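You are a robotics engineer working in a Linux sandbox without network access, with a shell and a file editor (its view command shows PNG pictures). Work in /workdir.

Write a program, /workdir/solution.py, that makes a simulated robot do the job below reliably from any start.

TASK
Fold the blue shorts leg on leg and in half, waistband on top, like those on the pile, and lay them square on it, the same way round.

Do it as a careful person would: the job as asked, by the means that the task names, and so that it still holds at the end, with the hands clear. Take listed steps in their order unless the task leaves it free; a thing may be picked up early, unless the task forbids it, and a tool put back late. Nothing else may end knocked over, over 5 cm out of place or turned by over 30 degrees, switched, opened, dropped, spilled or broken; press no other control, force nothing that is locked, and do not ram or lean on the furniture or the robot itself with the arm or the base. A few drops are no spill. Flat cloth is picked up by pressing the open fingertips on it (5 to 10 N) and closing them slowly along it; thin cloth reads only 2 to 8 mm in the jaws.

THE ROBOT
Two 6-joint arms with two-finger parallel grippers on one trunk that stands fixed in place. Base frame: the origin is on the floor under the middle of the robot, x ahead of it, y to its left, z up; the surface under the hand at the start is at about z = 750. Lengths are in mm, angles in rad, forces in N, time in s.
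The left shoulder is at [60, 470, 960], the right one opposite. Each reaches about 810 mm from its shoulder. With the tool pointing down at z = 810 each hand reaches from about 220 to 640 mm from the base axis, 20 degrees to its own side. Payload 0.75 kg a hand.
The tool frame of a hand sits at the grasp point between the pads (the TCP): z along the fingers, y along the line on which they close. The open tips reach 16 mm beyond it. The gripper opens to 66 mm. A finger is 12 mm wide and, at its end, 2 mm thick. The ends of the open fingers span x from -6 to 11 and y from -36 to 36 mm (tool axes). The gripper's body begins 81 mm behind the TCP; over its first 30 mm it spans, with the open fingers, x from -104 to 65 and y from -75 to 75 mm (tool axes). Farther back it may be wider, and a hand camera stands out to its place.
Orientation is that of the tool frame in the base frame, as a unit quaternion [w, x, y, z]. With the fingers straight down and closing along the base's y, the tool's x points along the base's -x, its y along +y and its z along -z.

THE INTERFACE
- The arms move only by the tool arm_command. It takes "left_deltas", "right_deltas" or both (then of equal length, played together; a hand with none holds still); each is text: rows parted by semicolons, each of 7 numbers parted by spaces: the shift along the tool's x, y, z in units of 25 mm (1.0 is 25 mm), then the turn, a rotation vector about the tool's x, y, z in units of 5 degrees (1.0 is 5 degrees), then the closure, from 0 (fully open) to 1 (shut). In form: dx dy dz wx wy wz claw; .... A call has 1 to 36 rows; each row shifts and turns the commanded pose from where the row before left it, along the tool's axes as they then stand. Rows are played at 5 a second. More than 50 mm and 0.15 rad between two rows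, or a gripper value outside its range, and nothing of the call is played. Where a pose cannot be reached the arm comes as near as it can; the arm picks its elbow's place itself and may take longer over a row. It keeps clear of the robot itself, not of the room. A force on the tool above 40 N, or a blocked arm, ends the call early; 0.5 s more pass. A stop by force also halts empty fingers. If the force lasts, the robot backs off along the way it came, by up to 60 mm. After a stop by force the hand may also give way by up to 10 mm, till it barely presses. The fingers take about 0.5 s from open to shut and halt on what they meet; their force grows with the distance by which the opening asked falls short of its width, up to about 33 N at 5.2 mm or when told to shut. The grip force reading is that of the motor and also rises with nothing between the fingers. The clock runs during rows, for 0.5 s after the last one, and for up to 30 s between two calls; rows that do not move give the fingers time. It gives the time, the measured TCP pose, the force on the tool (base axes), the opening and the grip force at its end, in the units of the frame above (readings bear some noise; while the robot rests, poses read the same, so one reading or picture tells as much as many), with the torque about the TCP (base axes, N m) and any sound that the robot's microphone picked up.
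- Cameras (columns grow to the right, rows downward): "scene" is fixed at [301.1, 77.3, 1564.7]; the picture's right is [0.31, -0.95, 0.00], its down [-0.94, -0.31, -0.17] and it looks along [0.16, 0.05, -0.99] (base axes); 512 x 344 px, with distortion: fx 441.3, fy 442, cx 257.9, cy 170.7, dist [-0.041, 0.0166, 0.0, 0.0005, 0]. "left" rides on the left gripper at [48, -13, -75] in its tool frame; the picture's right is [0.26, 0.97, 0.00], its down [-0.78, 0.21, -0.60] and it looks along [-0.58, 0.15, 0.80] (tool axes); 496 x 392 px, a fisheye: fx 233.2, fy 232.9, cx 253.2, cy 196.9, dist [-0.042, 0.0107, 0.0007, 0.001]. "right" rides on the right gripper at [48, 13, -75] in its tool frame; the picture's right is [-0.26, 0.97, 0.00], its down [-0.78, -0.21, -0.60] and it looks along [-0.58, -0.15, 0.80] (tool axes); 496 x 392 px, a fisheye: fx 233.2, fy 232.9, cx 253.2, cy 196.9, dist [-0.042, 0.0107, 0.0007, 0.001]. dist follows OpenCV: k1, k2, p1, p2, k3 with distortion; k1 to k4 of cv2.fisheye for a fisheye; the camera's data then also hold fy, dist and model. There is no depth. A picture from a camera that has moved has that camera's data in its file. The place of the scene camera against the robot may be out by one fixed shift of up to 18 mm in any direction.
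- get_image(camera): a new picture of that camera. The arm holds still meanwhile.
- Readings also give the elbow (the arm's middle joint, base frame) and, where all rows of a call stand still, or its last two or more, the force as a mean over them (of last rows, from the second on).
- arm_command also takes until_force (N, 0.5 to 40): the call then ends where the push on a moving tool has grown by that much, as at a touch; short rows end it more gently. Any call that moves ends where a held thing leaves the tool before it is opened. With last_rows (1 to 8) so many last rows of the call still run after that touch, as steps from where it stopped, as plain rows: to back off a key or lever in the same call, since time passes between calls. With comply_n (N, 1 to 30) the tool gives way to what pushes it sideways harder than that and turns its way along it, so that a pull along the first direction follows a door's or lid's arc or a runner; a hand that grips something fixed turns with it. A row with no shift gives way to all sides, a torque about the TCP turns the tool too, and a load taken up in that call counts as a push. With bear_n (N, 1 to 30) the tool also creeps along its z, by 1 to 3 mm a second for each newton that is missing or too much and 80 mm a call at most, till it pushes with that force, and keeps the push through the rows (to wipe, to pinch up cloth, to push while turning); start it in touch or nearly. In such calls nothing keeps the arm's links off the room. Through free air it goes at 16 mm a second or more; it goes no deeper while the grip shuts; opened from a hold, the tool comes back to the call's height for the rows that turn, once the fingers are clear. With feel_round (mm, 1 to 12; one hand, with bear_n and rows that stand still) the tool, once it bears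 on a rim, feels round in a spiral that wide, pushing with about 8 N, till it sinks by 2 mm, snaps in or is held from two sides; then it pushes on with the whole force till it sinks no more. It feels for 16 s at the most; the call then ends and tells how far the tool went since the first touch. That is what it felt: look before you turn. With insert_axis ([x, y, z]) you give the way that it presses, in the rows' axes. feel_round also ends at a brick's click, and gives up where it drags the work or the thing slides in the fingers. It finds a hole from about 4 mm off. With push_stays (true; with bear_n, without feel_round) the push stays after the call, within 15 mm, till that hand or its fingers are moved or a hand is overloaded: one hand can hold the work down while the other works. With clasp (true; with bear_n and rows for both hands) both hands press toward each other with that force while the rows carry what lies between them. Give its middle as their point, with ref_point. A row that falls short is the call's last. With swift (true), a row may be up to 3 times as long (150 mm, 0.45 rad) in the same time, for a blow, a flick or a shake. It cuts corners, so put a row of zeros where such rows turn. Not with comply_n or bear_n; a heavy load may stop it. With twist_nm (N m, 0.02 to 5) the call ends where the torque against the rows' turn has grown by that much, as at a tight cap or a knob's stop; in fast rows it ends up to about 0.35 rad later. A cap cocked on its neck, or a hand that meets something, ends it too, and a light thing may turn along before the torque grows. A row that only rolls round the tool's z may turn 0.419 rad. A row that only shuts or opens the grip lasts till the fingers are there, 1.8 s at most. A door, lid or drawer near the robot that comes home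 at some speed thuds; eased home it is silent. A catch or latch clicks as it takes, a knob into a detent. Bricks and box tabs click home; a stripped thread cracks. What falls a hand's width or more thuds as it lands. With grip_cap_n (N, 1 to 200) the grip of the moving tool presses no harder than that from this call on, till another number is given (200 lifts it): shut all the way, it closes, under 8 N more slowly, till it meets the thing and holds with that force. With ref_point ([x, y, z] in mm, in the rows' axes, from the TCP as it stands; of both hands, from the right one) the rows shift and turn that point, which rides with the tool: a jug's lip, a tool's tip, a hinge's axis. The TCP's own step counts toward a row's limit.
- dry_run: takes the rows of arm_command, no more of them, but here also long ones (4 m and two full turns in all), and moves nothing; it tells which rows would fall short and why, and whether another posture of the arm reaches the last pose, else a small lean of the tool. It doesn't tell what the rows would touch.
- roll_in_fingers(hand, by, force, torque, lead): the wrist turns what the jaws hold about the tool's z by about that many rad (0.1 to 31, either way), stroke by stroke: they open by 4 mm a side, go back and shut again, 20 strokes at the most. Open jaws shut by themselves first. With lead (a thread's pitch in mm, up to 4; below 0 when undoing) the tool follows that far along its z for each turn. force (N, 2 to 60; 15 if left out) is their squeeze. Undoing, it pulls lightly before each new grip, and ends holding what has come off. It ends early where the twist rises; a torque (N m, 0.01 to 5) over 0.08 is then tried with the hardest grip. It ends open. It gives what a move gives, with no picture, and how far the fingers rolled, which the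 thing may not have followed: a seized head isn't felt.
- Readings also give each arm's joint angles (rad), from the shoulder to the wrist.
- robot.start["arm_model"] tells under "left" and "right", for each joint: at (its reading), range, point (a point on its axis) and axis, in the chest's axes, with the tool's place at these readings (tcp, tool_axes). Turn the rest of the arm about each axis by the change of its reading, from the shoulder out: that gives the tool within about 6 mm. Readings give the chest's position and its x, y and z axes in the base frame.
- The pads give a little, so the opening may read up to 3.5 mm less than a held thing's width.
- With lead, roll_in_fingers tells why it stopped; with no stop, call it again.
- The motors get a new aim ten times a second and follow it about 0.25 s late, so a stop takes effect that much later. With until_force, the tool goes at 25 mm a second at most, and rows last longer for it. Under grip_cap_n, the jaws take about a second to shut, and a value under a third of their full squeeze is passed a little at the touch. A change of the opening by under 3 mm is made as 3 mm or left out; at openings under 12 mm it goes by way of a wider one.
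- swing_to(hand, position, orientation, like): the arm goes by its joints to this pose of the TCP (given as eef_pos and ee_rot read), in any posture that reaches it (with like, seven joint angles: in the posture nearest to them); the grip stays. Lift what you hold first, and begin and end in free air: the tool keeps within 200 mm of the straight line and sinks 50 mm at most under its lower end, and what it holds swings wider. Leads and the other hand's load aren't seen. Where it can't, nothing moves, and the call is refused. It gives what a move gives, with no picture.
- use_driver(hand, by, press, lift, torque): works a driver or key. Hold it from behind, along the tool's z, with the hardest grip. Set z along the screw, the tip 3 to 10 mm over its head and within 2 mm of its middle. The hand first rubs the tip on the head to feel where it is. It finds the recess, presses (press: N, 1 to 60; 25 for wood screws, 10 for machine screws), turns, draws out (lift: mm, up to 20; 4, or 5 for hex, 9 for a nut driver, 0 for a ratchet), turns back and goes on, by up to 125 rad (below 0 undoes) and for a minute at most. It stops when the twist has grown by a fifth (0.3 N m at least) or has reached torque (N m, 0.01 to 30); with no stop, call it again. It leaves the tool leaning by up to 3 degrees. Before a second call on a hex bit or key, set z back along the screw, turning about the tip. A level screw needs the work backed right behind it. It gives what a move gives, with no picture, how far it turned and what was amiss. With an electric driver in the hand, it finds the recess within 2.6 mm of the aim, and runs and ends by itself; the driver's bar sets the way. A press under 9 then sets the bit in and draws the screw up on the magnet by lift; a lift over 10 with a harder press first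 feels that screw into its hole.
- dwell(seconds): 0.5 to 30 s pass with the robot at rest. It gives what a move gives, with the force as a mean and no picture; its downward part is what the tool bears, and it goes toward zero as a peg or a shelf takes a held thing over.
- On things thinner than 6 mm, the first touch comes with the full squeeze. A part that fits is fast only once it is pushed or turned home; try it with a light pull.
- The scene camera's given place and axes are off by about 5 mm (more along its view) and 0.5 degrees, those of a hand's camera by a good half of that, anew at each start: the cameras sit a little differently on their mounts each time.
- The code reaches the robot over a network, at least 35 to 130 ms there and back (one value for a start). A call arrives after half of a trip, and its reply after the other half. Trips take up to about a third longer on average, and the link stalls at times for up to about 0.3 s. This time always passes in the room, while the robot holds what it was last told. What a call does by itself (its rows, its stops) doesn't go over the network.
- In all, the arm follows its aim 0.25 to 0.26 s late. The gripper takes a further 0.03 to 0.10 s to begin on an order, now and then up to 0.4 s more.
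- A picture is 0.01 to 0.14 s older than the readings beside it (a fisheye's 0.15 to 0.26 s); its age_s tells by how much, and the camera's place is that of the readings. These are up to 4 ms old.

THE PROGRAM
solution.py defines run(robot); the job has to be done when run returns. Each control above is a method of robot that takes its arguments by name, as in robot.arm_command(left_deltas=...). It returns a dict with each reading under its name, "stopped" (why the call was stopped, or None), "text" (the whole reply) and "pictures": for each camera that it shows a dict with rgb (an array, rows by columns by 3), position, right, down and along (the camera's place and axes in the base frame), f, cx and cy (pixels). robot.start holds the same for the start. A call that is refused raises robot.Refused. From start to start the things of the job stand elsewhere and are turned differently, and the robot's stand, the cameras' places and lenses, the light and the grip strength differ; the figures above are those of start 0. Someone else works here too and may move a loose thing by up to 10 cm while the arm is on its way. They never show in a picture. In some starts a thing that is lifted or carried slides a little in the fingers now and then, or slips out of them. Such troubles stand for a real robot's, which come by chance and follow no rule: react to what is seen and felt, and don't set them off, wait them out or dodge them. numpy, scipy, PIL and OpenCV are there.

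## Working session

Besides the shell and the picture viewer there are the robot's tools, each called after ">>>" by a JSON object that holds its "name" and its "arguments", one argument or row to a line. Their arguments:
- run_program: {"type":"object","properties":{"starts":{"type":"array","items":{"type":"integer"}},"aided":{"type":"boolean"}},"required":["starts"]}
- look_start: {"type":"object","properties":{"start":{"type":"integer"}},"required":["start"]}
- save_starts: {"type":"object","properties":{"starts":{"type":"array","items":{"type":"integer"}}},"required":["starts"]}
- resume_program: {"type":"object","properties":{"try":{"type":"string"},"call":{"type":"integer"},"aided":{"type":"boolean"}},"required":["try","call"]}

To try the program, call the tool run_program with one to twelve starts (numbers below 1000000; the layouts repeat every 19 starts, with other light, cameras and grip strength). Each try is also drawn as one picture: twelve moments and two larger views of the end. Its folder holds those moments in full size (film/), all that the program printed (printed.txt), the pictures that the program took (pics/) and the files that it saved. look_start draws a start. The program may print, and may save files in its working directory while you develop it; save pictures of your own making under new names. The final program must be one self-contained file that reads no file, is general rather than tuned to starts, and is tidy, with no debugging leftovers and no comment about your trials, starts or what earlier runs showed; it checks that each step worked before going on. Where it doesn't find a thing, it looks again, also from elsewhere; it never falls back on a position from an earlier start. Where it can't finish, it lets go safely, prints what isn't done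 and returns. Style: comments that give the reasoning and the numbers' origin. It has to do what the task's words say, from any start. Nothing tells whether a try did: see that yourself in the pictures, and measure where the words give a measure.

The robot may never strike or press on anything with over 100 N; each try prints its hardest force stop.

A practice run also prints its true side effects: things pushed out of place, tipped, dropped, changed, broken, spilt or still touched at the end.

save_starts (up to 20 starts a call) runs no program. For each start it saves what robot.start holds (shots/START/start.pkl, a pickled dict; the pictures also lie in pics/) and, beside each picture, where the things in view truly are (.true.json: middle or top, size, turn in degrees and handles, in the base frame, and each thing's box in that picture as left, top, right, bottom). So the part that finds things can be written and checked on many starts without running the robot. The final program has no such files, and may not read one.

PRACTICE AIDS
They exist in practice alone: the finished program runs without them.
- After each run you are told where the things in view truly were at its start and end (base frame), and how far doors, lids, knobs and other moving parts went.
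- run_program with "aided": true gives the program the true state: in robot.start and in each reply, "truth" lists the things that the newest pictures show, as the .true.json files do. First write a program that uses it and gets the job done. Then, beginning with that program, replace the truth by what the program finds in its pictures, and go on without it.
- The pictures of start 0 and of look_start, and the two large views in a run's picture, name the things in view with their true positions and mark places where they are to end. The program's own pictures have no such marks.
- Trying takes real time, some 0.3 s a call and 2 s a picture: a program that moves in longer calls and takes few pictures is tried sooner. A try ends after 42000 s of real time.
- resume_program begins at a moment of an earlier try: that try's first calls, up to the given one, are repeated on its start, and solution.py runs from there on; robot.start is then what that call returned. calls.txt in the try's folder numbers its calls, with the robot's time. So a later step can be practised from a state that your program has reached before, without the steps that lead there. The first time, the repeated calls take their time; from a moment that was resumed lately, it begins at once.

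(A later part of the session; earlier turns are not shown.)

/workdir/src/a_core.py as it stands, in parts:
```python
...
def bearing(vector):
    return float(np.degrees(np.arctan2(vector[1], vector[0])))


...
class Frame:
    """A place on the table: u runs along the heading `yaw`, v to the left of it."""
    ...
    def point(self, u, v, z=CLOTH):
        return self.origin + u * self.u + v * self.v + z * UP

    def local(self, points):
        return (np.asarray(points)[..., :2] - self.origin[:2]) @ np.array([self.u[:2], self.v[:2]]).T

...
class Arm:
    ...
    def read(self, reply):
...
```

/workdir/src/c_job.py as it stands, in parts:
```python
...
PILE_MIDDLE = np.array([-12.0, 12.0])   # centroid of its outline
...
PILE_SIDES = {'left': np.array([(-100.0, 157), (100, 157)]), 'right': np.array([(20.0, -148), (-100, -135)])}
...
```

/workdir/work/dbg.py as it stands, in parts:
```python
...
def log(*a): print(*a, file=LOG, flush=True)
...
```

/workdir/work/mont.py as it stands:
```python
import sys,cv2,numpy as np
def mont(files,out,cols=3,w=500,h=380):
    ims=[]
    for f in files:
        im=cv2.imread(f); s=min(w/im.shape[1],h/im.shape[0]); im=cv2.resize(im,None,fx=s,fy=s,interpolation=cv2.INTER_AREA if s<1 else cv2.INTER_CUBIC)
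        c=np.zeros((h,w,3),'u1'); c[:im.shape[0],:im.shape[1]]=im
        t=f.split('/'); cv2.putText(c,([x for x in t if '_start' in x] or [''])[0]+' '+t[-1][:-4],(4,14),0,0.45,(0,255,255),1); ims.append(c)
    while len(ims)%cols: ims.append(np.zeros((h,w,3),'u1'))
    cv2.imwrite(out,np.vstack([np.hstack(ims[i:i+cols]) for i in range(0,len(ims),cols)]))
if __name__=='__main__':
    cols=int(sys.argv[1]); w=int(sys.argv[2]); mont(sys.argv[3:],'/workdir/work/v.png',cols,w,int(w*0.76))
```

View /workdir/work/v.png

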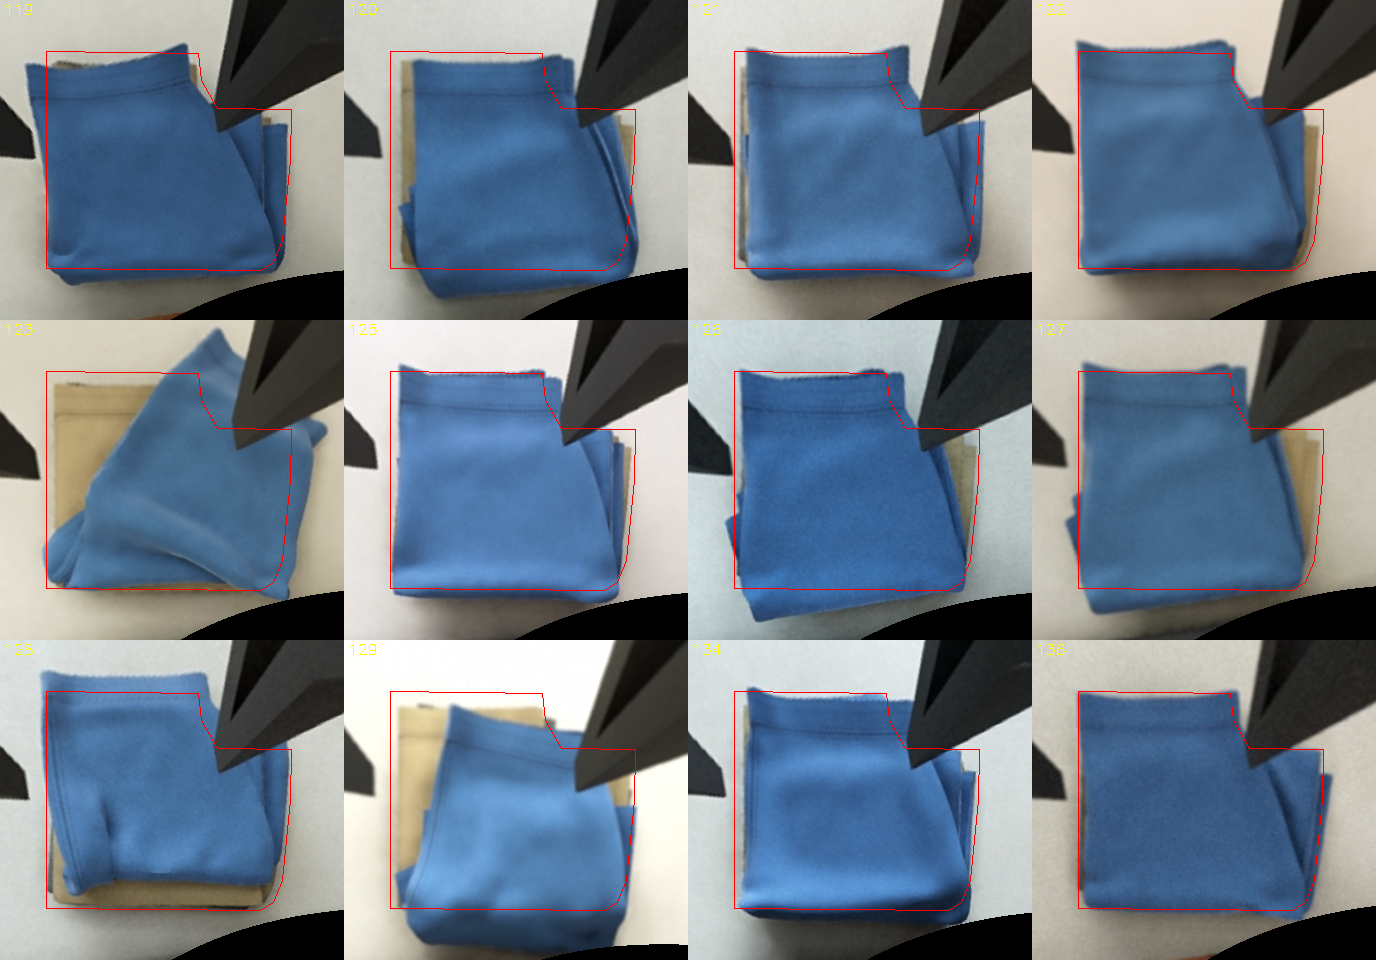

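```bash
cd /workdir/work; cat kt.py; cat ks.py; ls ../runs/013_start126; sed -n '/find_piece/,$p' ../runs/013_start126/log.txt
```

```text
"""kt.py RUN tags res x0,x1,y0,y1,z cols starts... : rectified top views of the k-pictures"""
import sys,glob,pickle,cv2,numpy as np
ns={}; exec(open('/workdir/src/a_core.py').read()+open('/workdir/src/b_vision.py').read(),ns)
def view(f):
    p=pickle.load(open(f[:-4]+'.pkl','rb')); p['rgb']=cv2.imread(f)[...,::-1]; return ns['View'](p,ns['SceneMount']())
def find(run,s,t):
    t,_,i=t.partition(':'); l=sorted(glob.glob(f'/workdir/runs/{run}_start{s}/k*_{t}.png')); return l[min(int(i or 0),len(l)-1)] if l else None
def top(v,x0,x1,y0,y1,z,res):
    X,Y=np.meshgrid(np.arange(x1,x0,-res),np.arange(y1,y0,-res),indexing='ij')
    im=np.ascontiguousarray(np.clip(v.colours(np.stack([X,Y,X*0+z],-1))*(1.0),0,255).astype('u1')[...,::-1])
    for x in range(-1000,1000,100):
        if x0<x<x1: r=int((x1-x)/res); cv2.line(im,(0,r),(8,r),(0,255,255)); cv2.putText(im,str(x),(10,r+4),0,0.35,(0,0,255))
    for y in range(-1000,1000,100):
        if y0<y<y1: c=int((y1-y)/res); cv2.line(im,(c,0),(c,8),(0,255,255)); cv2.putText(im,str(y),(c-10,20),0,0.35,(0,0,255))
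    return im
def sheet(ims,cols):
    while len(ims)%cols: ims.append(ims[0]*0)
    cv2.imwrite('/workdir/work/v.png',np.vstack([np.hstack(ims[i:i+cols]) for i in range(0,len(ims),cols)]))
if __name__=='__main__':
    run,tags,res=sys.argv[1],sys.argv[2].split(','),float(sys.argv[3]); box=list(map(float,sys.argv[4].split(','))); ims=[]
    for s in sys.argv[6:]:
        for t in tags:
            f=find(run,s,t)
            if not f: continue
            im=top(view(f),*box,res); cv2.putText(im,f'{s} {t}',(30,im.shape[0]-6),0,0.45,(0,255,255)); ims.append(im)
    sheet(ims,int(sys.argv[5]))
import sys,glob
sys.path.insert(0,'/workdir/work')
from mont import mont
# ks.py RUN tag_cam[:i],... width starts...   one row per start (or wraps at COLS env)
import os
run=sys.argv[1]; tags=sys.argv[2].split(','); w=int(sys.argv[3]); fs=[]
for s in sys.argv[4:]:
    for t in tags:
        t,_,i=t.partition(':'); l=sorted(glob.glob(f'/workdir/runs/{run}_start{s}/k*_{t}.png')); 
        fs.append(l[min(int(i or 0),len(l)-1)] if l else '/workdir/work/none.png')
mont(fs,'/workdir/work/v.png',int(os.environ.get('COLS',len(tags))),w,int(w*(0.675 if all('scene' in t for t in tags) else 0.79)))
calls.txt
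film
film.png
k01_survey_left.pkl
k01_survey_left.png
k02_survey_right.pkl
k02_survey_right.png
k03_survey_left.pkl
k03_survey_left.png
k04_survey_right.pkl
k04_survey_right.png
k05_gap_right.pkl
k05_gap_right.png
k06_seat_left.pkl
k06_seat_left.png
k07_top_scene.pkl
k07_top_scene.png
k08_top_left.pkl
k08_top_left.png
k09_top_right.pkl
k09_top_right.png
k10_down_scene.pkl
k10_down_scene.png
k11_piece_left.pkl
k11_piece_left.png
k12_piece_right.pkl
k12_piece_right.png
k13_piece_scene.pkl
k13_piece_scene.png
k14_pile_left.pkl
k14_pile_left.png
k15_pile_left.pkl
k15_pile_left.png
k16_piece_left.pkl
k16_piece_left.png
k17_top2_scene.pkl
k17_top2_scene.png
k18_top2_left.pkl
k18_top2_left.png
k19_top2_right.pkl
k19_top2_right.png
k20_down2_scene.pkl
k20_down2_scene.png
k21_down2_left.pkl
k21_down2_left.png
k22_down2_right.pkl
k22_down2_right.png
k23_pile_left.pkl
k23_pile_left.png
k24_laid_scene.pkl
k24_laid_scene.png
k25_pile_left.pkl
k25_pile_left.png
log.txt
pics
printed.txt
solution.py
text.txt
= find_piece t=71 [171.1 202.    7.3]
touch t=80.8 r tip=[417. -21. 762.] off=[-4. 16.  7.] F=[-7. -6. 10.] gap=66.1 sq=0.0
= pinch t=84 True
pinch t=84.2 r tip=[421. -19. 763.] off=[-0. 18.  7.] F=[-2. -2. 10.] gap=6.6 sq=18.8
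= make_room t=87 [201.4 -36.1   7.3]
room t=86.8 r tip=[ 446. -239.  766.] off=[ -5.  18. -17.] F=[ 8.  4. -5.] gap=6.6 sq=18.8
  # pile blue  [[257, -286, 766], [271, -287, 751], [669, -93, 751], [663, -120, 767]] neck [614.0, 64.0, 778.0] top 810.0
  = fit [378.2 527.6  -2.7] n=175
= find_pile t=89 [378.2 527.6  -2.7]
push left [378.2 527.6  -2.7] [375. 190. -10.]
  = plan_push [  0.4   6.1 336.5]
touch t=103.7 l tip=[365. 717. 754.] off=[13. -2.  4.] F=[-3. -1.  9.] gap=65.8 sq=0.2
rise t=108.9 l tip=[400. 392. 764.] off=[-1. -9. -6.] F=[ 7. -3. -4.] gap=66.1 sq=0.1
  # pile blue  [[257, -286, 766], [270, -287, 751], [669, -94, 751], [663, -121, 767]] neck [615.0, 63.0, 778.0] top 810.0
  # pile beige [388.0, 189.0, 774.0] -6.0
  # pile grey  [377.0, 202.0, 758.0] -10.0
  = fit [390.3 187.2  -6.7] n=161
= find_pile t=114 [390.3 187.2  -6.7]
  = plan_push [  1.  -22.    7.2]
= push_pile t=114 [390.3 187.2  -6.7]
  # piece blue  [[257, -286, 766], [270, -287, 751], [669, -95, 751], [663, -121, 767]] neck [615.0, 63.0, 778.0] top 810.0
  = fit [150.8 -60.2  15.6] n=88
= find_seat t=117 [150.8 -60.2  15.6]
touch t=124.0 l tip=[367. -22. 759.] off=[13.  0.  7.] F=[-2.  4.  8.] gap=66.1 sq=0.2
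= pinch t=138 True
pinch t=138.4 l tip=[369. -25. 758.] off=[14. -3.  7.] F=[-1.  2. 10.] gap=7.0 sq=11.4
span 229.20796265479868
top2 t=144.6 l tip=[ 588.  290. 1004.] off=[-2. -4.  9.] F=[-0. -0.  2.] gap=6.3 sq=10.3
top2 t=144.6 r tip=[ 557.   67. 1005.] off=[-5.  1. 10.] F=[-3. -5.  2.] gap=6.3 sq=16.9
  # top2 blue  [[525, 99, 808], [539, 71, 814], [567, 129, 751], [611, 103, 767]] neck [633.0, 298.0, 760.0] top 1031.0
  # top2 blue  [[523, 99, 808], [538, 71, 814], [567, 129, 751], [610, 103, 767]] neck [633.0, 298.0, 760.0] top 1031.0
  # top2 blue  [[520, 99, 809], [535, 71, 815], [567, 129, 751], [607, 104, 766]] neck [632.0, 297.0, 760.0] top 1031.0
down2 t=150.9 l tip=[292. 330. 800.] off=[ -1. -10.   3.] F=[-0.  1.  0.] gap=5.9 sq=9.4
down2 t=150.9 r tip=[261. 104. 801.] off=[25.  8. 26.] F=[ 8. 10.  9.] gap=7.3 sq=20.8
  # down2 blue  [[442, 108, 783], [441, 90, 797], [522, 145, 782], [505, 130, 806]] neck [527.0, 323.0, 809.0] top 840.0
  # down2 beige [388.0, 189.0, 774.0] -7.0
  # down2 blue  [[442, 108, 783], [441, 90, 797], [522, 145, 782], [505, 130, 806]] neck [527.0, 322.0, 809.0] top 840.0
rise t=153.6 l tip=[289. 331. 833.] off=[-3. -9. -1.] F=[-1. -1. -7.] gap=26.2 sq=0.0
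rise t=153.6 r tip=[242.  92. 801.] off=[ 6. -4. -9.] F=[ 4.  8. -5.] gap=26.6 sq=0.1
  # pile blue  [[442, 108, 783], [441, 90, 797], [520, 143, 782], [502, 123, 803]] neck [526.0, 314.0, 811.0] top 818.0
  = fit [385.4 192.8  -7.9] n=70
= find_pile t=161 [385.4 192.8  -7.9]
push right [390.3 187.2  -6.7] [378.2 527.6  -2.7]
  = plan_push [  0.1  13.1 340. ]
touch t=172.7 l tip=[362.  12. 752.] off=[9. 3. 4.] F=[ 0. -0.  9.] gap=66.1 sq=0.3
rise t=178.2 l tip=[366. 364. 759.] off=[ -9.  26. -12.] F=[-3.  2. -4.] gap=66.1 sq=0.2
  # pile blue  [[459, 445, 783], [458, 427, 797], [539, 477, 783], [520, 458, 803]] neck [550.0, 648.0, 811.0] top 816.0
  # pile beige [413.0, 525.0, 774.0] -6.0
  # pile grey  [401.0, 534.0, 758.0] -9.0
  = fit [403.6 529.5 -10.9] n=78
= find_pile t=182 [403.6 529.5 -10.9]
  = plan_push [ 0.  22.   5.3]
= push_pile t=182 [408.2 523.6  -9.7]
done 182.4
```

```bash
cd /workdir; for s in 122 127 128 129; do echo == $s; grep -A4 'STOPPED' runs/013_start$s/log.txt | cut -c1-330 | head -20; done
```

```text
== 122
!! STOPPED 131.4 ['left', 'right'] fell short t: 131.4
left_eef_pos: [295.2, 333.0, 813.7]
left_ee_rot: [0.183, 0.761, 0.609, -0.133]
left_ft_force: [11.3, -3.4, 8.9]
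left_ft_torque: [-0.15, -0.53, 0.11]
--
!! STOPPED 141.1 ['left', 'right'] fell short t: 141.1
left_eef_pos: [268.0, 337.4, 887.2]
left_ee_rot: [0.156, 0.763, 0.608, -0.154]
left_ft_force: [-0.6, 1.0, -4.2]
left_ft_torque: [-0.07, -0.07, -0.05]
== 127
!! STOPPED 131.1 ['left', 'right'] fell short t: 131.1
left_eef_pos: [272.6, 343.8, 809.7]
left_ee_rot: [0.165, 0.749, 0.624, -0.148]
left_ft_force: [1.5, -0.8, 0.1]
left_ft_torque: [-0.02, 0.05, -0.04]
--
!! STOPPED 135.2 ['left', 'right'] fell short t: 135.2
left_eef_pos: [250.5, 348.5, 917.2]
left_ee_rot: [0.167, 0.749, 0.625, -0.144]
left_ft_force: [-1.0, 1.9, -4.4]
left_ft_torque: [-0.09, -0.08, -0.07]
== 128
!! STOPPED 26.2 ['right'] stopped in row 5 (right hand): the held thing left the tool; the commanded pose is now the measured one 
rise t=27.1 r tip=[ 267. -108.  763.] off=[-0.  0.  7.] F=[-1.  1.  3.] gap=65.5 sq=0.1
= pinch t=28 False
pinch t=28.1 r tip=[ 263. -114.  803.] off=[0. 0. 0.] F=[-0. -0. -5.] gap=65.9 sq=0.0
touch t=35.6 l tip=[261.  29. 756.] off=[  9. -11.  10.] F=[-2.  6. 12.] gap=0.0 sq=18.6
--
!! STOPPED 169.7 ['left', 'right'] fell short t: 169.7
left_eef_pos: [274.2, 344.0, 802.6]
left_ee_rot: [0.165, 0.789, 0.579, -0.122]
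left_ft_force: [1.2, -1.6, -4.5]
left_ft_torque: [0.0, -0.18, 0.04]
--
!! STOPPED 172.0 ['right'] fell short t: 172.0
left_eef_pos: [279.6, 346.1, 807.6]
left_ee_rot: [0.168, 0.793, 0.574, -0.121]
left_ft_force: [1.8, -1.7, -3.0]
left_ft_torque: [-0.07, -0.02, 0.04]
== 129
```

```bash
cd /workdir; grep -A26 'STOPPED 131.4' runs/013_start122/log.txt | cut -c1-330 | tail -22; grep -n 'down2\|top2 t' runs/013_start12[2789]/log.txt | grep tip; tail -22 runs/013_start127/calls.txt | cut -c1-400; python work/ks.py 013 top2_left,top2_right,down2_left,down2_right,top2_scene 280 136 121 126 127 120
```

```text
left_finger_gap: 6.6
left_finger_force: 33.3
left_joint angles: [0.208, 0.093, 0.0, 2.527, 0.883, 0.585, -2.349]
left_elbow: [144.8, 452.1, 12
down2 t=133.0 l tip=[301. 329. 800.] off=[-0.  0.  0.] F=[10. -3.  8.] gap=6.6 sq=33.0
down2 t=133.0 r tip=[277. 119. 805.] off=[29. -0. 10.] F=[ 8. -4. 11.] gap=5.7 sq=33.4
  # down2 blue  [[430, 53, 783], [444, 53, 796], [537, 133, 777], [525, 142, 805]] neck [549.0, 329.0, 794.0] top 821.0
  # down2 beige [386.0, 186.0, 774.0] -9.0
rise t=140.2 l tip=[276. 334. 803.] off=[ -0.   1. -32.] F=[ 2. -1. -1.] gap=26.9 sq=0.0
rise t=140.2 r tip=[242. 124. 792.] off=[ 19.   0. -38.] F=[3. 6. 7.] gap=27.2 sq=0.3
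!! STOPPED 141.1 ['left', 'right'] fell short t: 141.1
left_eef_pos: [268.0, 337.4, 887.2]
left_ee_rot: [0.156, 0.763, 0.608, -0.154]
left_ft_force: [-0.6, 1.0, -4.2]
left_ft_torque: [-0.07, -0.07, -0.05]
left_finger_gap: 26.9
left_finger_force: 0.1
left_joint angles: [0.216, -0.206, 0.0, 2.498, 0.579, 0.888, -1.962]
left_elbow: [57.0, 471.0, 1
  # pile blue  [[430, 53, 783], [445, 53, 795], [533, 131, 780], [509, 128, 804]] neck [546.0, 315.0, 805.0] top 810.0
  = fit [398.5 185.5  -7.6] n=109
= find_pile t=148 [398.5 185.5  -7.6]
runs/013_start122/log.txt:63:top2 t=127.0 l tip=[ 590.  288. 1010.] off=[-2.  4. 15.] F=[ 1. -1.  3.] gap=5.5 sq=32.8
runs/013_start122/log.txt:64:top2 t=127.0 r tip=[551.  80. 997.] off=[-8.  8.  2.] F=[-12. -16.  -4.] gap=4.8 sq=32.9
runs/013_start122/log.txt:77:down2 t=133.0 l tip=[301. 329. 800.] off=[-0.  0.  0.] F=[10. -3.  8.] gap=6.6 sq=33.0
runs/013_start122/log.txt:78:down2 t=133.0 r tip=[277. 119. 805.] off=[29. -0. 10.] F=[ 8. -4. 11.] gap=5.7 sq=33.4
runs/013_start127/log.txt:64:top2 t=125.9 l tip=[ 581.  298. 1006.] off=[-5.  1. 11.] F=[ 1. -2.  3.] gap=6.4 sq=15.3
runs/013_start127/log.txt:65:top2 t=125.9 r tip=[548.  82. 998.] off=[-8.  6.  4.] F=[-13. -16.  -4.] gap=6.4 sq=16.2
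runs/013_start127/log.txt:78:down2 t=131.8 l tip=[290. 337. 799.] off=[-2.  0. -1.] F=[ 0. -0. -2.] gap=6.4 sq=15.3
runs/013_start127/log.txt:79:down2 t=131.8 r tip=[252. 120. 801.] off=[-5.  4.  1.] F=[ 9.  6. 13.] gap=8.3 sq=20.5
runs/013_start128/log.txt:78:top2 t=165.7 l tip=[ 584.  294. 1005.] off=[-6. -4. 10.] F=[-1.  0.  2.] gap=1.7 sq=15.5
runs/013_start128/log.txt:79:top2 t=165.7 r tip=[556.  94. 985.] off=[-5.  3. -9.] F=[-14. -18.  -3.] gap=7.1 sq=11.3
runs/013_start128/log.txt:101:down2 t=172.0 l tip=[294. 339. 799.] off=[-1.  0. -1.] F=[ 2. -2. -3.] gap=1.7 sq=15.6
runs/013_start128/log.txt:102:down2 t=172.0 r tip=[298. 131. 806.] off=[0. 0. 0.] F=[ 4. -2. 15.] gap=8.2 sq=23.0
runs/013_start129/log.txt:69:top2 t=140.6 l tip=[ 589.  293. 1004.] off=[ 0. -1.  9.] F=[1. 0. 3.] gap=2.5 sq=32.9
runs/013_start129/log.txt:70:top2 t=140.6 r tip=[548.  77. 994.] off=[-8.  4. -1.] F=[-0. -0.  2.] gap=6.0 sq=19.2
runs/013_start129/log.txt:74:down2 t=147.2 l tip=[295. 338. 800.] off=[ -5. -11.   1.] F=[-1.  0. -5.] gap=2.5 sq=33.2
runs/013_start129/log.txt:75:down2 t=147.2 r tip=[222. 119. 782.] off=[-25.  14.   7.] F=[-2.  7.  4.] gap=5.8 sq=33.4
91 132.1 s get_image
92 133.1 s arm_command
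93 134.3 s arm_command
94 135.2 s arm_command
95 138.3 s arm_command
96 141.7 s arm_command
97 141.8 s get_image
98 142.3 s get_image
99 145.2 s arm_command
100 146.4 s arm_command
101 147.2 s arm_command
102 147.9 s arm_command
103 148.7 s arm_command
104 150.5 s arm_command
105 152.3 s arm_command
106 154.0 s arm_command
107 155.8 s arm_command
108 161.8 s arm_command
109 162.6 s arm_command
110 163.7 s arm_command
111 166.3 s arm_command
112 166.3 s get_image
```

View /workdir/work/v.png

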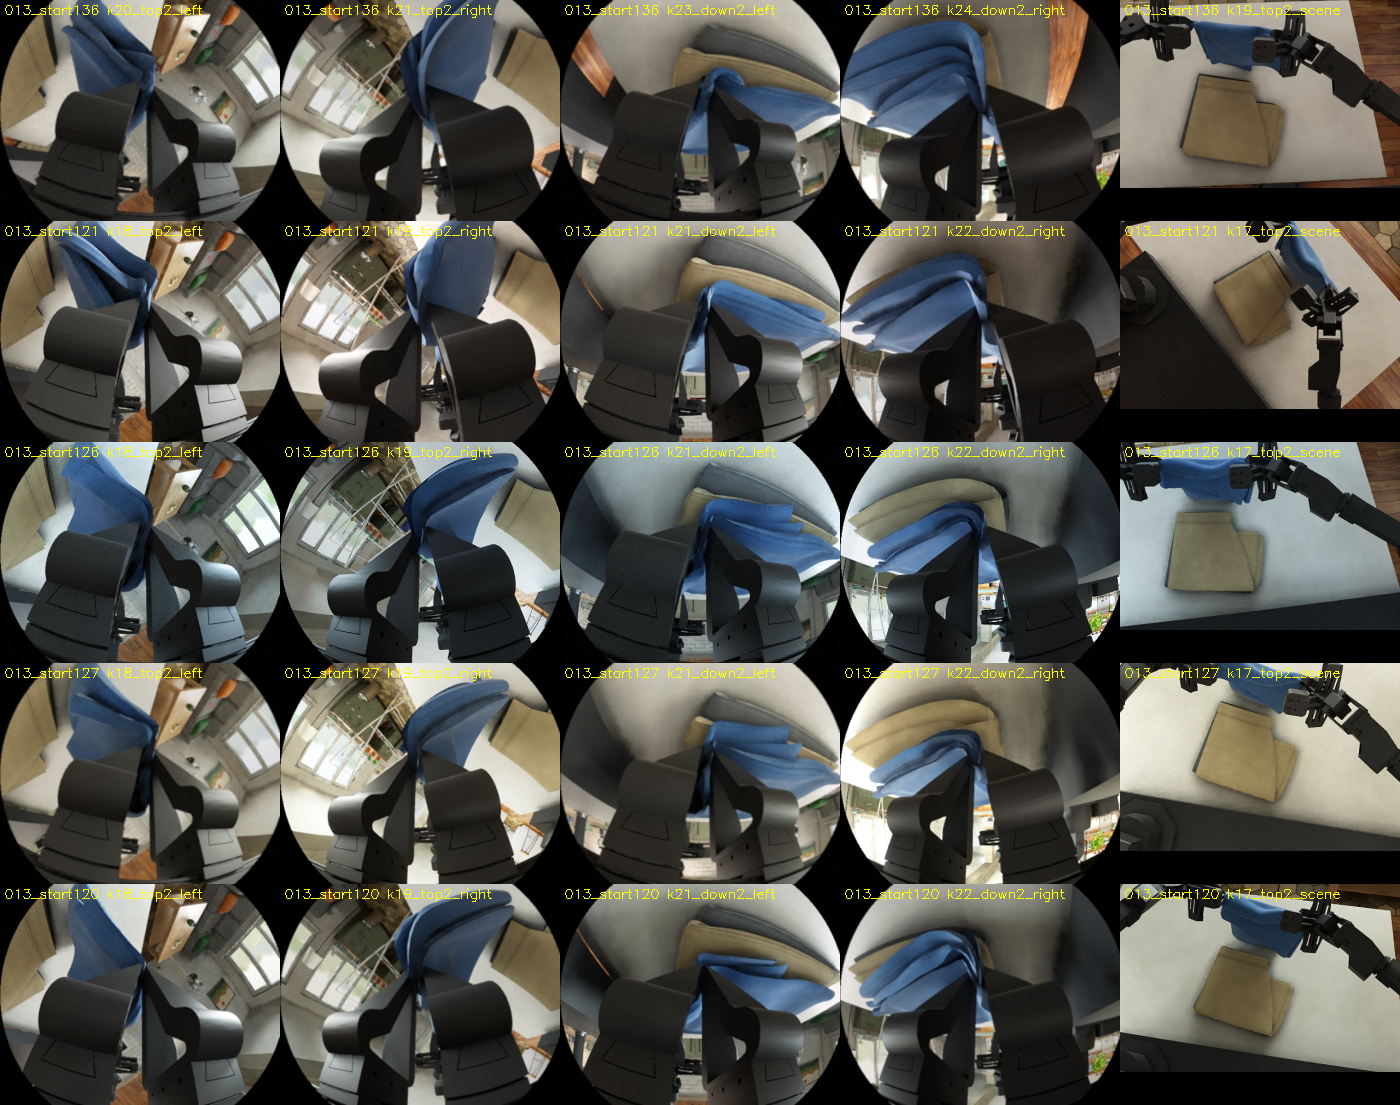

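```bash
cd /workdir/work; python f2.py 013 119 120 121 122 125 126 127 129 134 136
```

```text
119 right [-274. -230.] 12 left [-255.  -16.] 16 down [-113.  131.] [-122.  -86.] -> neck [110. 169.] waist [135. -15.] turn 8 hem [  43. -149.] [  79. -112.]
120 right [-267. -238.] 11 left [-256.  -10.] 16 down [-109.  125.] [-121. -108.] -> neck [120. 127.] waist [121. -62.] turn 0 hem [  36. -108.] [  51. -112.]
121 right [-269. -245.] 11 left [-260.  -16.] 14 down [-114.  125.] [-115. -107.] -> neck [132. 136.] waist [133. -51.] turn 0 hem [  46. -148.] [  82. -116.]
122 right [-272. -245.] 13 left [-262.  -29.] 19 down [-106.  128.] [-97. -83.] -> neck [138. 152.] waist [142. -35.] turn 1 hem [  64. -124.] [  79. -122.]
125 right [-272. -233.] 15 left [-267.  -15.] 21 down [-112.  128.] [-119.  -92.] -> neck [132. 135.] waist [130. -48.] turn -1 hem [  42. -136.] [  55. -115.]
126 right [-272. -244.] 11 left [-262.  -11.] 17 down [-112.  128.] [-116. -100.] -> neck [122. 141.] waist [129. -41.] turn 2 hem [ 63. -74.] [ 65. -92.]
127 right [-261. -249.] 11 left [-250.  -17.] 18 down [-101.  131.] [-109.  -89.] -> neck [125. 141.] waist [126. -42.] turn 0 hem [ 65. -68.] [ 60. -84.]
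129 right [-274. -236.] 14 left [-271.  -13.] 24 down [-113.  138.] [-183.  -82.] -> neck [113.  74.] waist [  79. -105.] turn -11 hem [ -12. -104.] [  -6. -147.]
134 right [-280. -223.] 13 left [-262.   -6.] 14 down [-117.  129.] [-125.  -88.] -> neck [131. 123.] waist [131. -51.] turn 0 hem [  37. -140.] [  61. -123.]
136 right [-275. -233.] 12 left [-259.  -16.] 13 down [-108.  130.] [-120.  -86.] -> neck [126. 153.] waist [132. -39.] turn 2 hem [  32. -165.] [  62. -145.]
```

View /workdir/work/v.png

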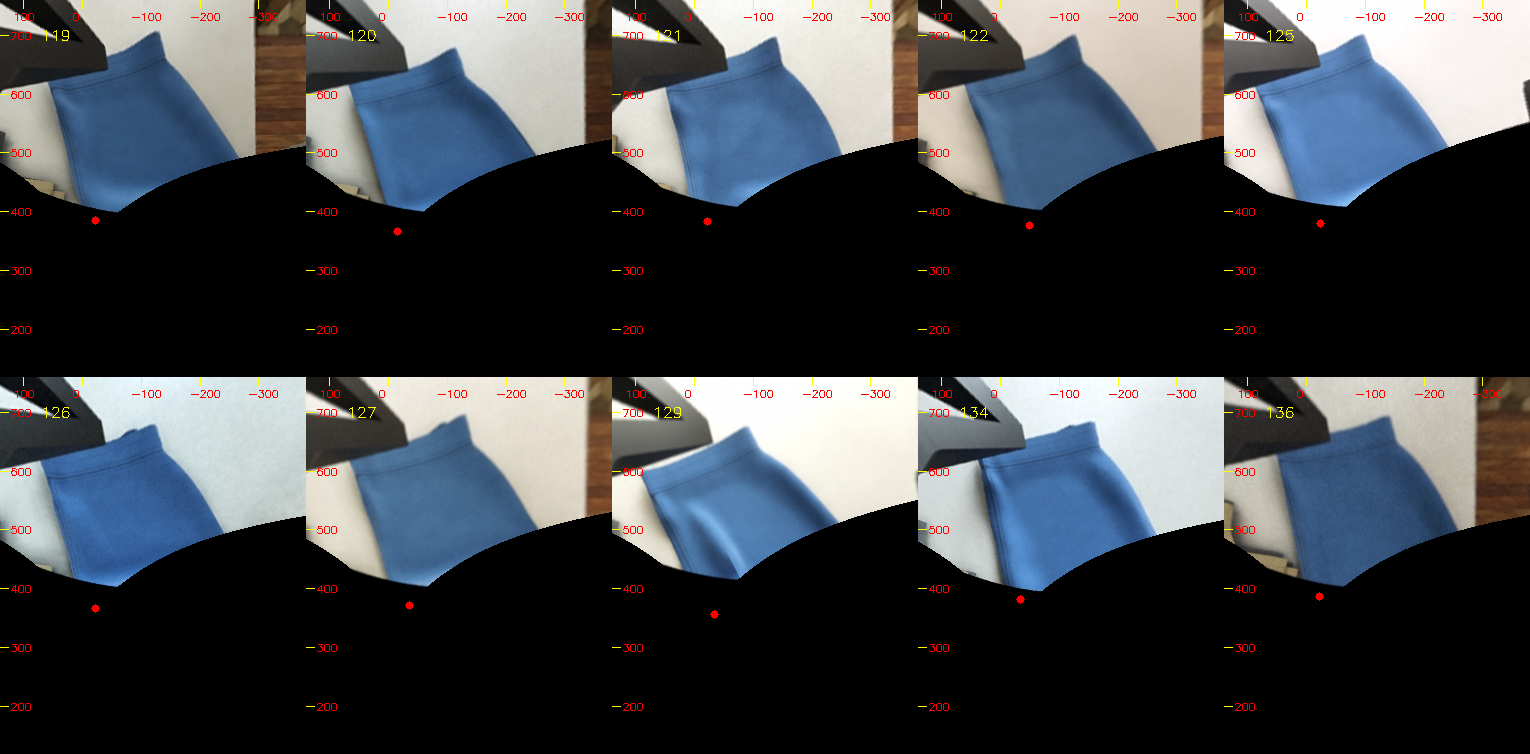

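```bash
cd /workdir/work; ls ../runs/013_start126/film; python kt.py 013 pile_left:1 1.8 100,760,-420,180,762 4 126 127 120 129 136 121 125 134
```

```text
00_0s.png
01_17s.png
02_33s.png
03_51s.png
04_62s.png
05_72s.png
06_84s.png
07_104s.png
08_124s.png
09_151s.png
10_162s.png
11_183s.png
```

View /workdir/work/v.png

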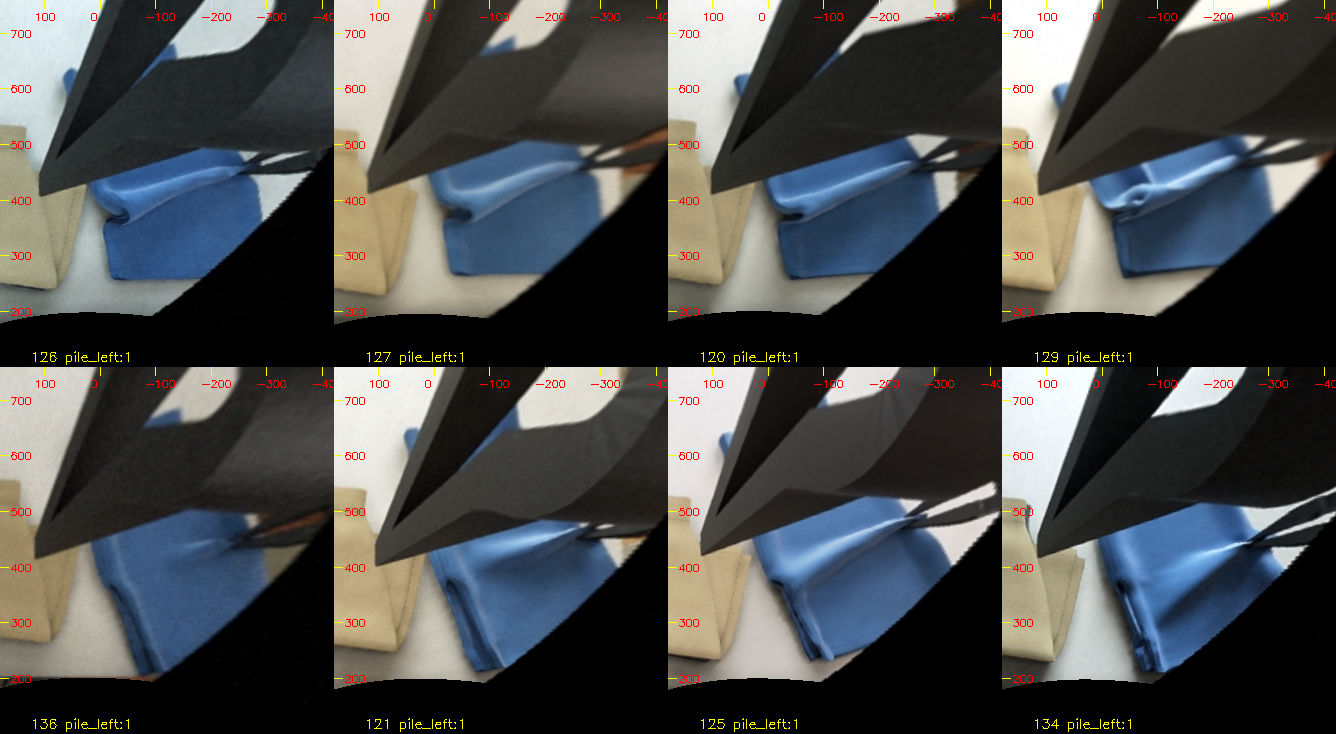

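```bash
cd /workdir/work; cat > pd.py <<'E'
"""pd.py RUN...: pushes against the truth"""
import re,glob,sys,numpy as np
ns={}; exec(''.join(open('/workdir/src/'+f).read() for f in ('a_core.py','b_vision.py','c_job.py')),ns); globals().update(ns)
def num(s): return np.array([float(x) for x in re.findall(r'-?\d+\.?\d*(?:e-?\d+)?',s)])
D=[]
for run in sys.argv[1:]:
  for d in sorted(glob.glob(f'/workdir/runs/{run}_start*')):
    L=open(d+'/log.txt').read().split('\n'); beige=grey=None; cur=None
    for l in L:
        if re.match(r'  # \w+ beige',l): beige=num(l.split('beige')[1])
        if re.match(r'  # \w+ grey',l): grey=num(l.split('grey')[1])
        if l.startswith('push '): side=l.split()[1]; goal=num(l)[3:]; est=num(l)[:3]
        if '= plan_push' in l: cur=dict(side=side,plan=num(l),b0=beige,g0=grey,goal=goal,est=est)
        if cur and l.startswith('touch') and 'h0' not in cur: cur['h0']=num(l.split('tip=')[1])[:3]
        if cur and l.startswith('rise') and 'h0' in cur: cur['h1']=num(l.split('tip=')[1])[:3]
        if cur and '= find_pile' in l and 'h1' in cur:
            cur.update(b1=beige,g1=grey,name=d[-12:]); est=num(l)[1:]; D.append(cur); cur=None
        if '= push_pile' in l: cur=None
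for side in ('left','right'):
  for c in D:
    if c['side']!=side or c['b0'] is None or c['plan'][2]<100: continue
    a,b=PILE_SIDES[side]; n=bearing(b-a)-90; F0=Frame(*c['b0'][:2],c['b0'][3]); F1=Frame(*c['b1'][:2],c['b1'][3])
    mv=F1.point(*PILE_MIDDLE)-F0.point(*PILE_MIDDLE); my=(F0.yaw+F1.yaw)/2
    print(c['name'],side,'plan',c['plan'].round(1),'pile slant %.1f'%((bearing(mv)-my-n+180)%360-180),'len %.0f'%np.linalg.norm(mv),'turn %.0f want %.0f'%(F1.yaw-F0.yaw,c['goal'][2]-c['est'][2]),'hand u',F0.local(c['h0'])[0].round(),F1.local(c['h1'])[0].round(),'err',(c['b1'][:2]-c['goal'][:2]).round(),'grey',F0.local(c['g0']).round(),F1.local(c['g1']).round(),c['g1'][3]-c['b1'][3]-c['g0'][3]+c['b0'][3])
E
python pd.py 012 013
```

```text
012_start100 left plan [  0.6 -10.7 451.5] pile slant -9.0 len 446 turn -14 want -17 hand u 34.0 25.0 err [19. -3.] grey [-6. -8.] [-6. 14.] 0.0
012_start101 left plan [  0.5  -2.4 416.7] pile slant -1.0 len 418 turn -21 want -23 hand u 19.0 18.0 err [ 7. -6.] grey [-4. -4.] [-7. 15.] 1.0
012_start102 left plan [  0.7  -8.2 400.7] pile slant -6.8 len 406 turn -32 want -33 hand u 35.0 35.0 err [  9. -12.] grey [-10.   5.] [-6. 15.] 1.0
012_start103 left plan [  0.4   5.3 384.7] pile slant 5.4 len 391 turn -17 want -18 hand u -11.0 -6.0 err [ 5. -9.] grey [-5. -8.] [-7.  9.] 1.0
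012_start104 left plan [4.00e-01 3.50e+00 4.32e+02] pile slant 3.2 len 444 turn -8 want -11 hand u -14.0 -8.0 err [ 12. -16.] grey [ -7. -14.] [-7. 14.] 0.0
012_start106 left plan [  0.3  11.  240.3] pile slant 10.7 len 251 turn 12 want 8 hand u -44.0 -35.0 err [ 3. -6.] grey [-1.  2.] [-10.   9.] -3.0
012_start107 left plan [  0.4   8.2 327.2] pile slant 8.8 len 334 turn -6 want -7 hand u -20.0 -19.0 err [ 7. -7.] grey [-9. -9.] [-7. -2.] 0.0
012_start108 left plan [3.000e-01 7.600e+00 4.286e+02] pile slant 7.3 len 434 turn 6 want 3 hand u -19.0 -10.0 err [-4. -4.] grey [-3. -2.] [-9. 11.] -1.0
012_start109 left plan [  0.3   8.4 283.9] pile slant 10.4 len 287 turn 4 want 1 hand u -32.0 -30.0 err [14. -3.] grey [-4. -4.] [-8. -1.] -1.0
012_start110 left plan [  0.7 -10.1 354.6] pile slant -8.1 len 361 turn -30 want -31 hand u 37.0 29.0 err [ 17. -11.] grey [-8.  3.] [-5.  4.] 1.0
012_start111 left plan [  0.5  -1.8 361.1] pile slant -1.5 len 370 turn -10 want -14 hand u 9.0 11.0 err [ 13. -12.] grey [ -7. -11.] [-7. 12.] 1.0
012_start117 left plan [  0.8 -17.8 479.4] pile slant -14.9 len 473 turn -25 want -28 hand u 57.0 38.0 err [32. -3.] grey [-7.  0.] [-3. 13.] 0.0
013_start119 left plan [  0.6 -11.3 464.9] pile slant -9.3 len 457 turn -15 want -17 hand u 27.0 16.0 err [26. -3.] grey [-6. -8.] [-5. 10.] 0.0
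013_start120 left plan [  0.6  -3.3 426.7] pile slant -0.3 len 420 turn -22 want -23 hand u 11.0 3.0 err [23.  1.] grey [-4. -4.] [-7.  6.] 1.0
013_start121 left plan [  0.7  -9.  414.2] pile slant -7.2 len 415 turn -31 want -33 hand u 30.0 24.0 err [ 25. -11.] grey [-10.   5.] [-8. 14.] 1.0
013_start122 left plan [  0.5   3.1 392.3] pile slant 4.2 len 395 turn -17 want -17 hand u -4.0 -6.0 err [12. -4.] grey [-5. -8.] [-7.  2.] 1.0
013_start123 left plan [4.000e-01 2.000e+00 4.374e+02] pile slant 1.9 len 439 turn -10 want -11 hand u -13.0 -9.0 err [ 9. -1.] grey [ -7. -14.] [-5. -2.] 1.0
013_start125 left plan [  0.3   7.5 253.2] pile slant 8.4 len 252 turn 12 want 9 hand u -38.0 -30.0 err [8. 4.] grey [-1.  2.] [-11.  11.] -3.0
013_start126 left plan [  0.4   6.1 336.5] pile slant 6.2 len 337 turn -4 want -7 hand u -18.0 -9.0 err [13. -1.] grey [-9. -9.] [-12.  12.] -1.0
013_start127 left plan [3.000e-01 6.800e+00 4.389e+02] pile slant 6.1 len 437 turn 5 want 4 hand u -20.0 -11.0 err [-2.  3.] grey [-3. -2.] [-8. 13.] -1.0
013_start128 left plan [  0.4   5.7 296. ] pile slant 7.0 len 289 turn 3 want 1 hand u -23.0 -20.0 err [9. 5.] grey [-4. -4.] [-11.  11.] -2.0
013_start129 left plan [  0.7 -12.1 368.4] pile slant -11.2 len 360 turn -29 want -31 hand u 42.0 42.0 err [16.  2.] grey [-8.  3.] [-5.  0.] 1.0
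013_start134 left plan [  0.4   7.6 265.9] pile slant 7.7 len 264 turn -6 want -8 hand u -28.0 -20.0 err [11.  4.] grey [ -8. -11.] [-6. -3.] -1.0
013_start136 left plan [  0.8 -18.5 494.5] pile slant -16.1 len 475 turn -25 want -28 hand u 59.0 36.0 err [37.  6.] grey [-7.  0.] [-2.  8.] -1.0
012_start100 right plan [  0.5  -2.6 448.5] pile slant 10.5 len 447 turn -16 want 6 hand u 31.0 52.0 err [-2. -9.] grey [-6. 14.] [2. 8.] 2.0
012_start101 right plan [2.000e-01 6.800e+00 4.207e+02] pile slant 3.2 len 1 turn -1 want 15 hand u 63.0 66.0 err [  -3. -424.] grey [-7. 15.] [-7. 14.] 1.0
012_start101 right plan [2.000e-01 8.300e+00 4.225e+02] pile slant 15.7 len 411 turn -19 want 20 hand u 49.0 63.0 err [ 56. -21.] grey [-7. 14.] [ 126. -373.] 19.0
012_start102 right plan [3.000e-01 7.000e-01 4.238e+02] pile slant 2.3 len 395 turn 29 want 32 hand u 13.0 22.0 err [-14. -14.] grey [-6. 15.] [-11.  18.] 0.0
012_start103 right plan [1.000e-01 1.310e+01 3.892e+02] pile slant 21.9 len 392 turn -27 want 11 hand u 59.0 66.0 err [69. -9.] grey [-7.  9.] [ 2. 25.] 0.0
012_start104 right plan [2.000e-01 9.200e+00 4.526e+02] pile slant 17.9 len 439 turn -24 want 4 hand u 24.0 37.0 err [ 52. -17.] grey [-7. 14.] [ 3. 26.] 1.0
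012_start107 right plan [1.000e-01 1.540e+01 3.499e+02] pile slant 21.0 len 331 turn -34 want 2 hand u 41.0 56.0 err [ 71. -14.] grey [-7. -2.] [ 1. 22.] -1.0
012_start108 right plan [2.000e-01 1.330e+01 4.373e+02] pile slant 12.1 len 439 turn -7 want -6 hand u 11.0 10.0 err [0. 5.] grey [-9. 11.] [-5.  9.] 0.0
012_start110 right plan [3.000e-01 7.000e-01 3.614e+02] pile slant 9.2 len 366 turn -1 want 25 hand u 36.0 55.0 err [23. -3.] grey [-5.  4.] [-4.  1.] 0.0
012_start111 right plan [3.000e-01 4.500e+00 3.742e+02] pile slant 0.5 len 362 turn 9 want 10 hand u -13.0 -31.0 err [ 26. -13.] grey [-7. 12.] [-6. -8.] 0.0
012_start117 right plan [  0.7 -14.1 488.4] pile slant -10.4 len 480 turn 21 want 22 hand u -80.0 -71.0 err [26.  2.] grey [-3. 13.] [-0. 10.] -1.0
013_start119 right plan [ 4.000e-01 -3.100e+00  4.606e+02] pile slant -3.6 len 459 turn 12 want 15 hand u -34.0 -35.0 err [15. -6.] grey [-4. 11.] [-5.  0.] 0.0
013_start120 right plan [2.000e-01 5.600e+00 4.297e+02] pile slant 3.5 len 431 turn 20 want 22 hand u -3.0 -23.0 err [23.  7.] grey [-7.  6.] [-5. -1.] -1.0
013_start121 right plan [ 3.000e-01 -1.300e+00  4.268e+02] pile slant -0.3 len 414 turn 29 want 30 hand u -7.0 -9.0 err [ 6. -6.] grey [-7. 14.] [-10.  19.] -1.0
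013_start122 right plan [1.000e-01 1.090e+01 3.987e+02] pile slant 6.3 len 395 turn 11 want 16 hand u -0.0 -35.0 err [46. -2.] grey [-6.  2.] [-7. -9.] 0.0
013_start123 right plan [2.000e-01 8.600e+00 4.382e+02] pile slant 7.2 len 444 turn 9 want 9 hand u -5.0 -18.0 err [16.  6.] grey [-5. -2.] [ -7. -12.] 0.0
013_start125 right plan [2.000e-01 1.420e+01 2.504e+02] pile slant 8.1 len 248 turn -16 want -11 hand u -8.0 -24.0 err [32. -7.] grey [-11.  11.] [-3. 16.] 1.0
013_start126 right plan [1.00e-01 1.31e+01 3.40e+02] pile slant 8.5 len 337 turn 1 want 4 hand u -4.0 -30.0 err [35. -3.] grey [-13.  12.] [-13.   8.] 0.0
013_start127 right plan [1.000e-01 1.300e+01 4.361e+02] pile slant 8.9 len 438 turn -9 want -6 hand u 10.0 -26.0 err [31. -4.] grey [-7. 13.] [-2. 17.] 0.0
013_start128 right plan [1.000e-01 1.330e+01 2.907e+02] pile slant 8.4 len 293 turn -5 want -3 hand u -2.0 -23.0 err [26. -1.] grey [-11.  11.] [-8.  7.] 1.0
013_start129 right plan [ 3.00e-01 -4.90e+00  3.65e+02] pile slant -11.3 len 371 turn 25 want 29 hand u -62.0 -54.0 err [26. 15.] grey [-15.  -5.] [-16.   1.] 0.0
013_start134 right plan [  0.   14.5 263.2] pile slant 2.5 len 263 turn 5 want 7 hand u -14.0 -59.0 err [60. -2.] grey [-6. -3.] [ -7. -11.] 1.0
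013_start136 right plan [ 5.000e-01 -8.400e+00  5.051e+02] pile slant -9.2 len 502 turn 27 want 28 hand u -40.0 -41.0 err [ 7. -2.] grey [ 1. 15.] [-1. 18.] -1.0
```

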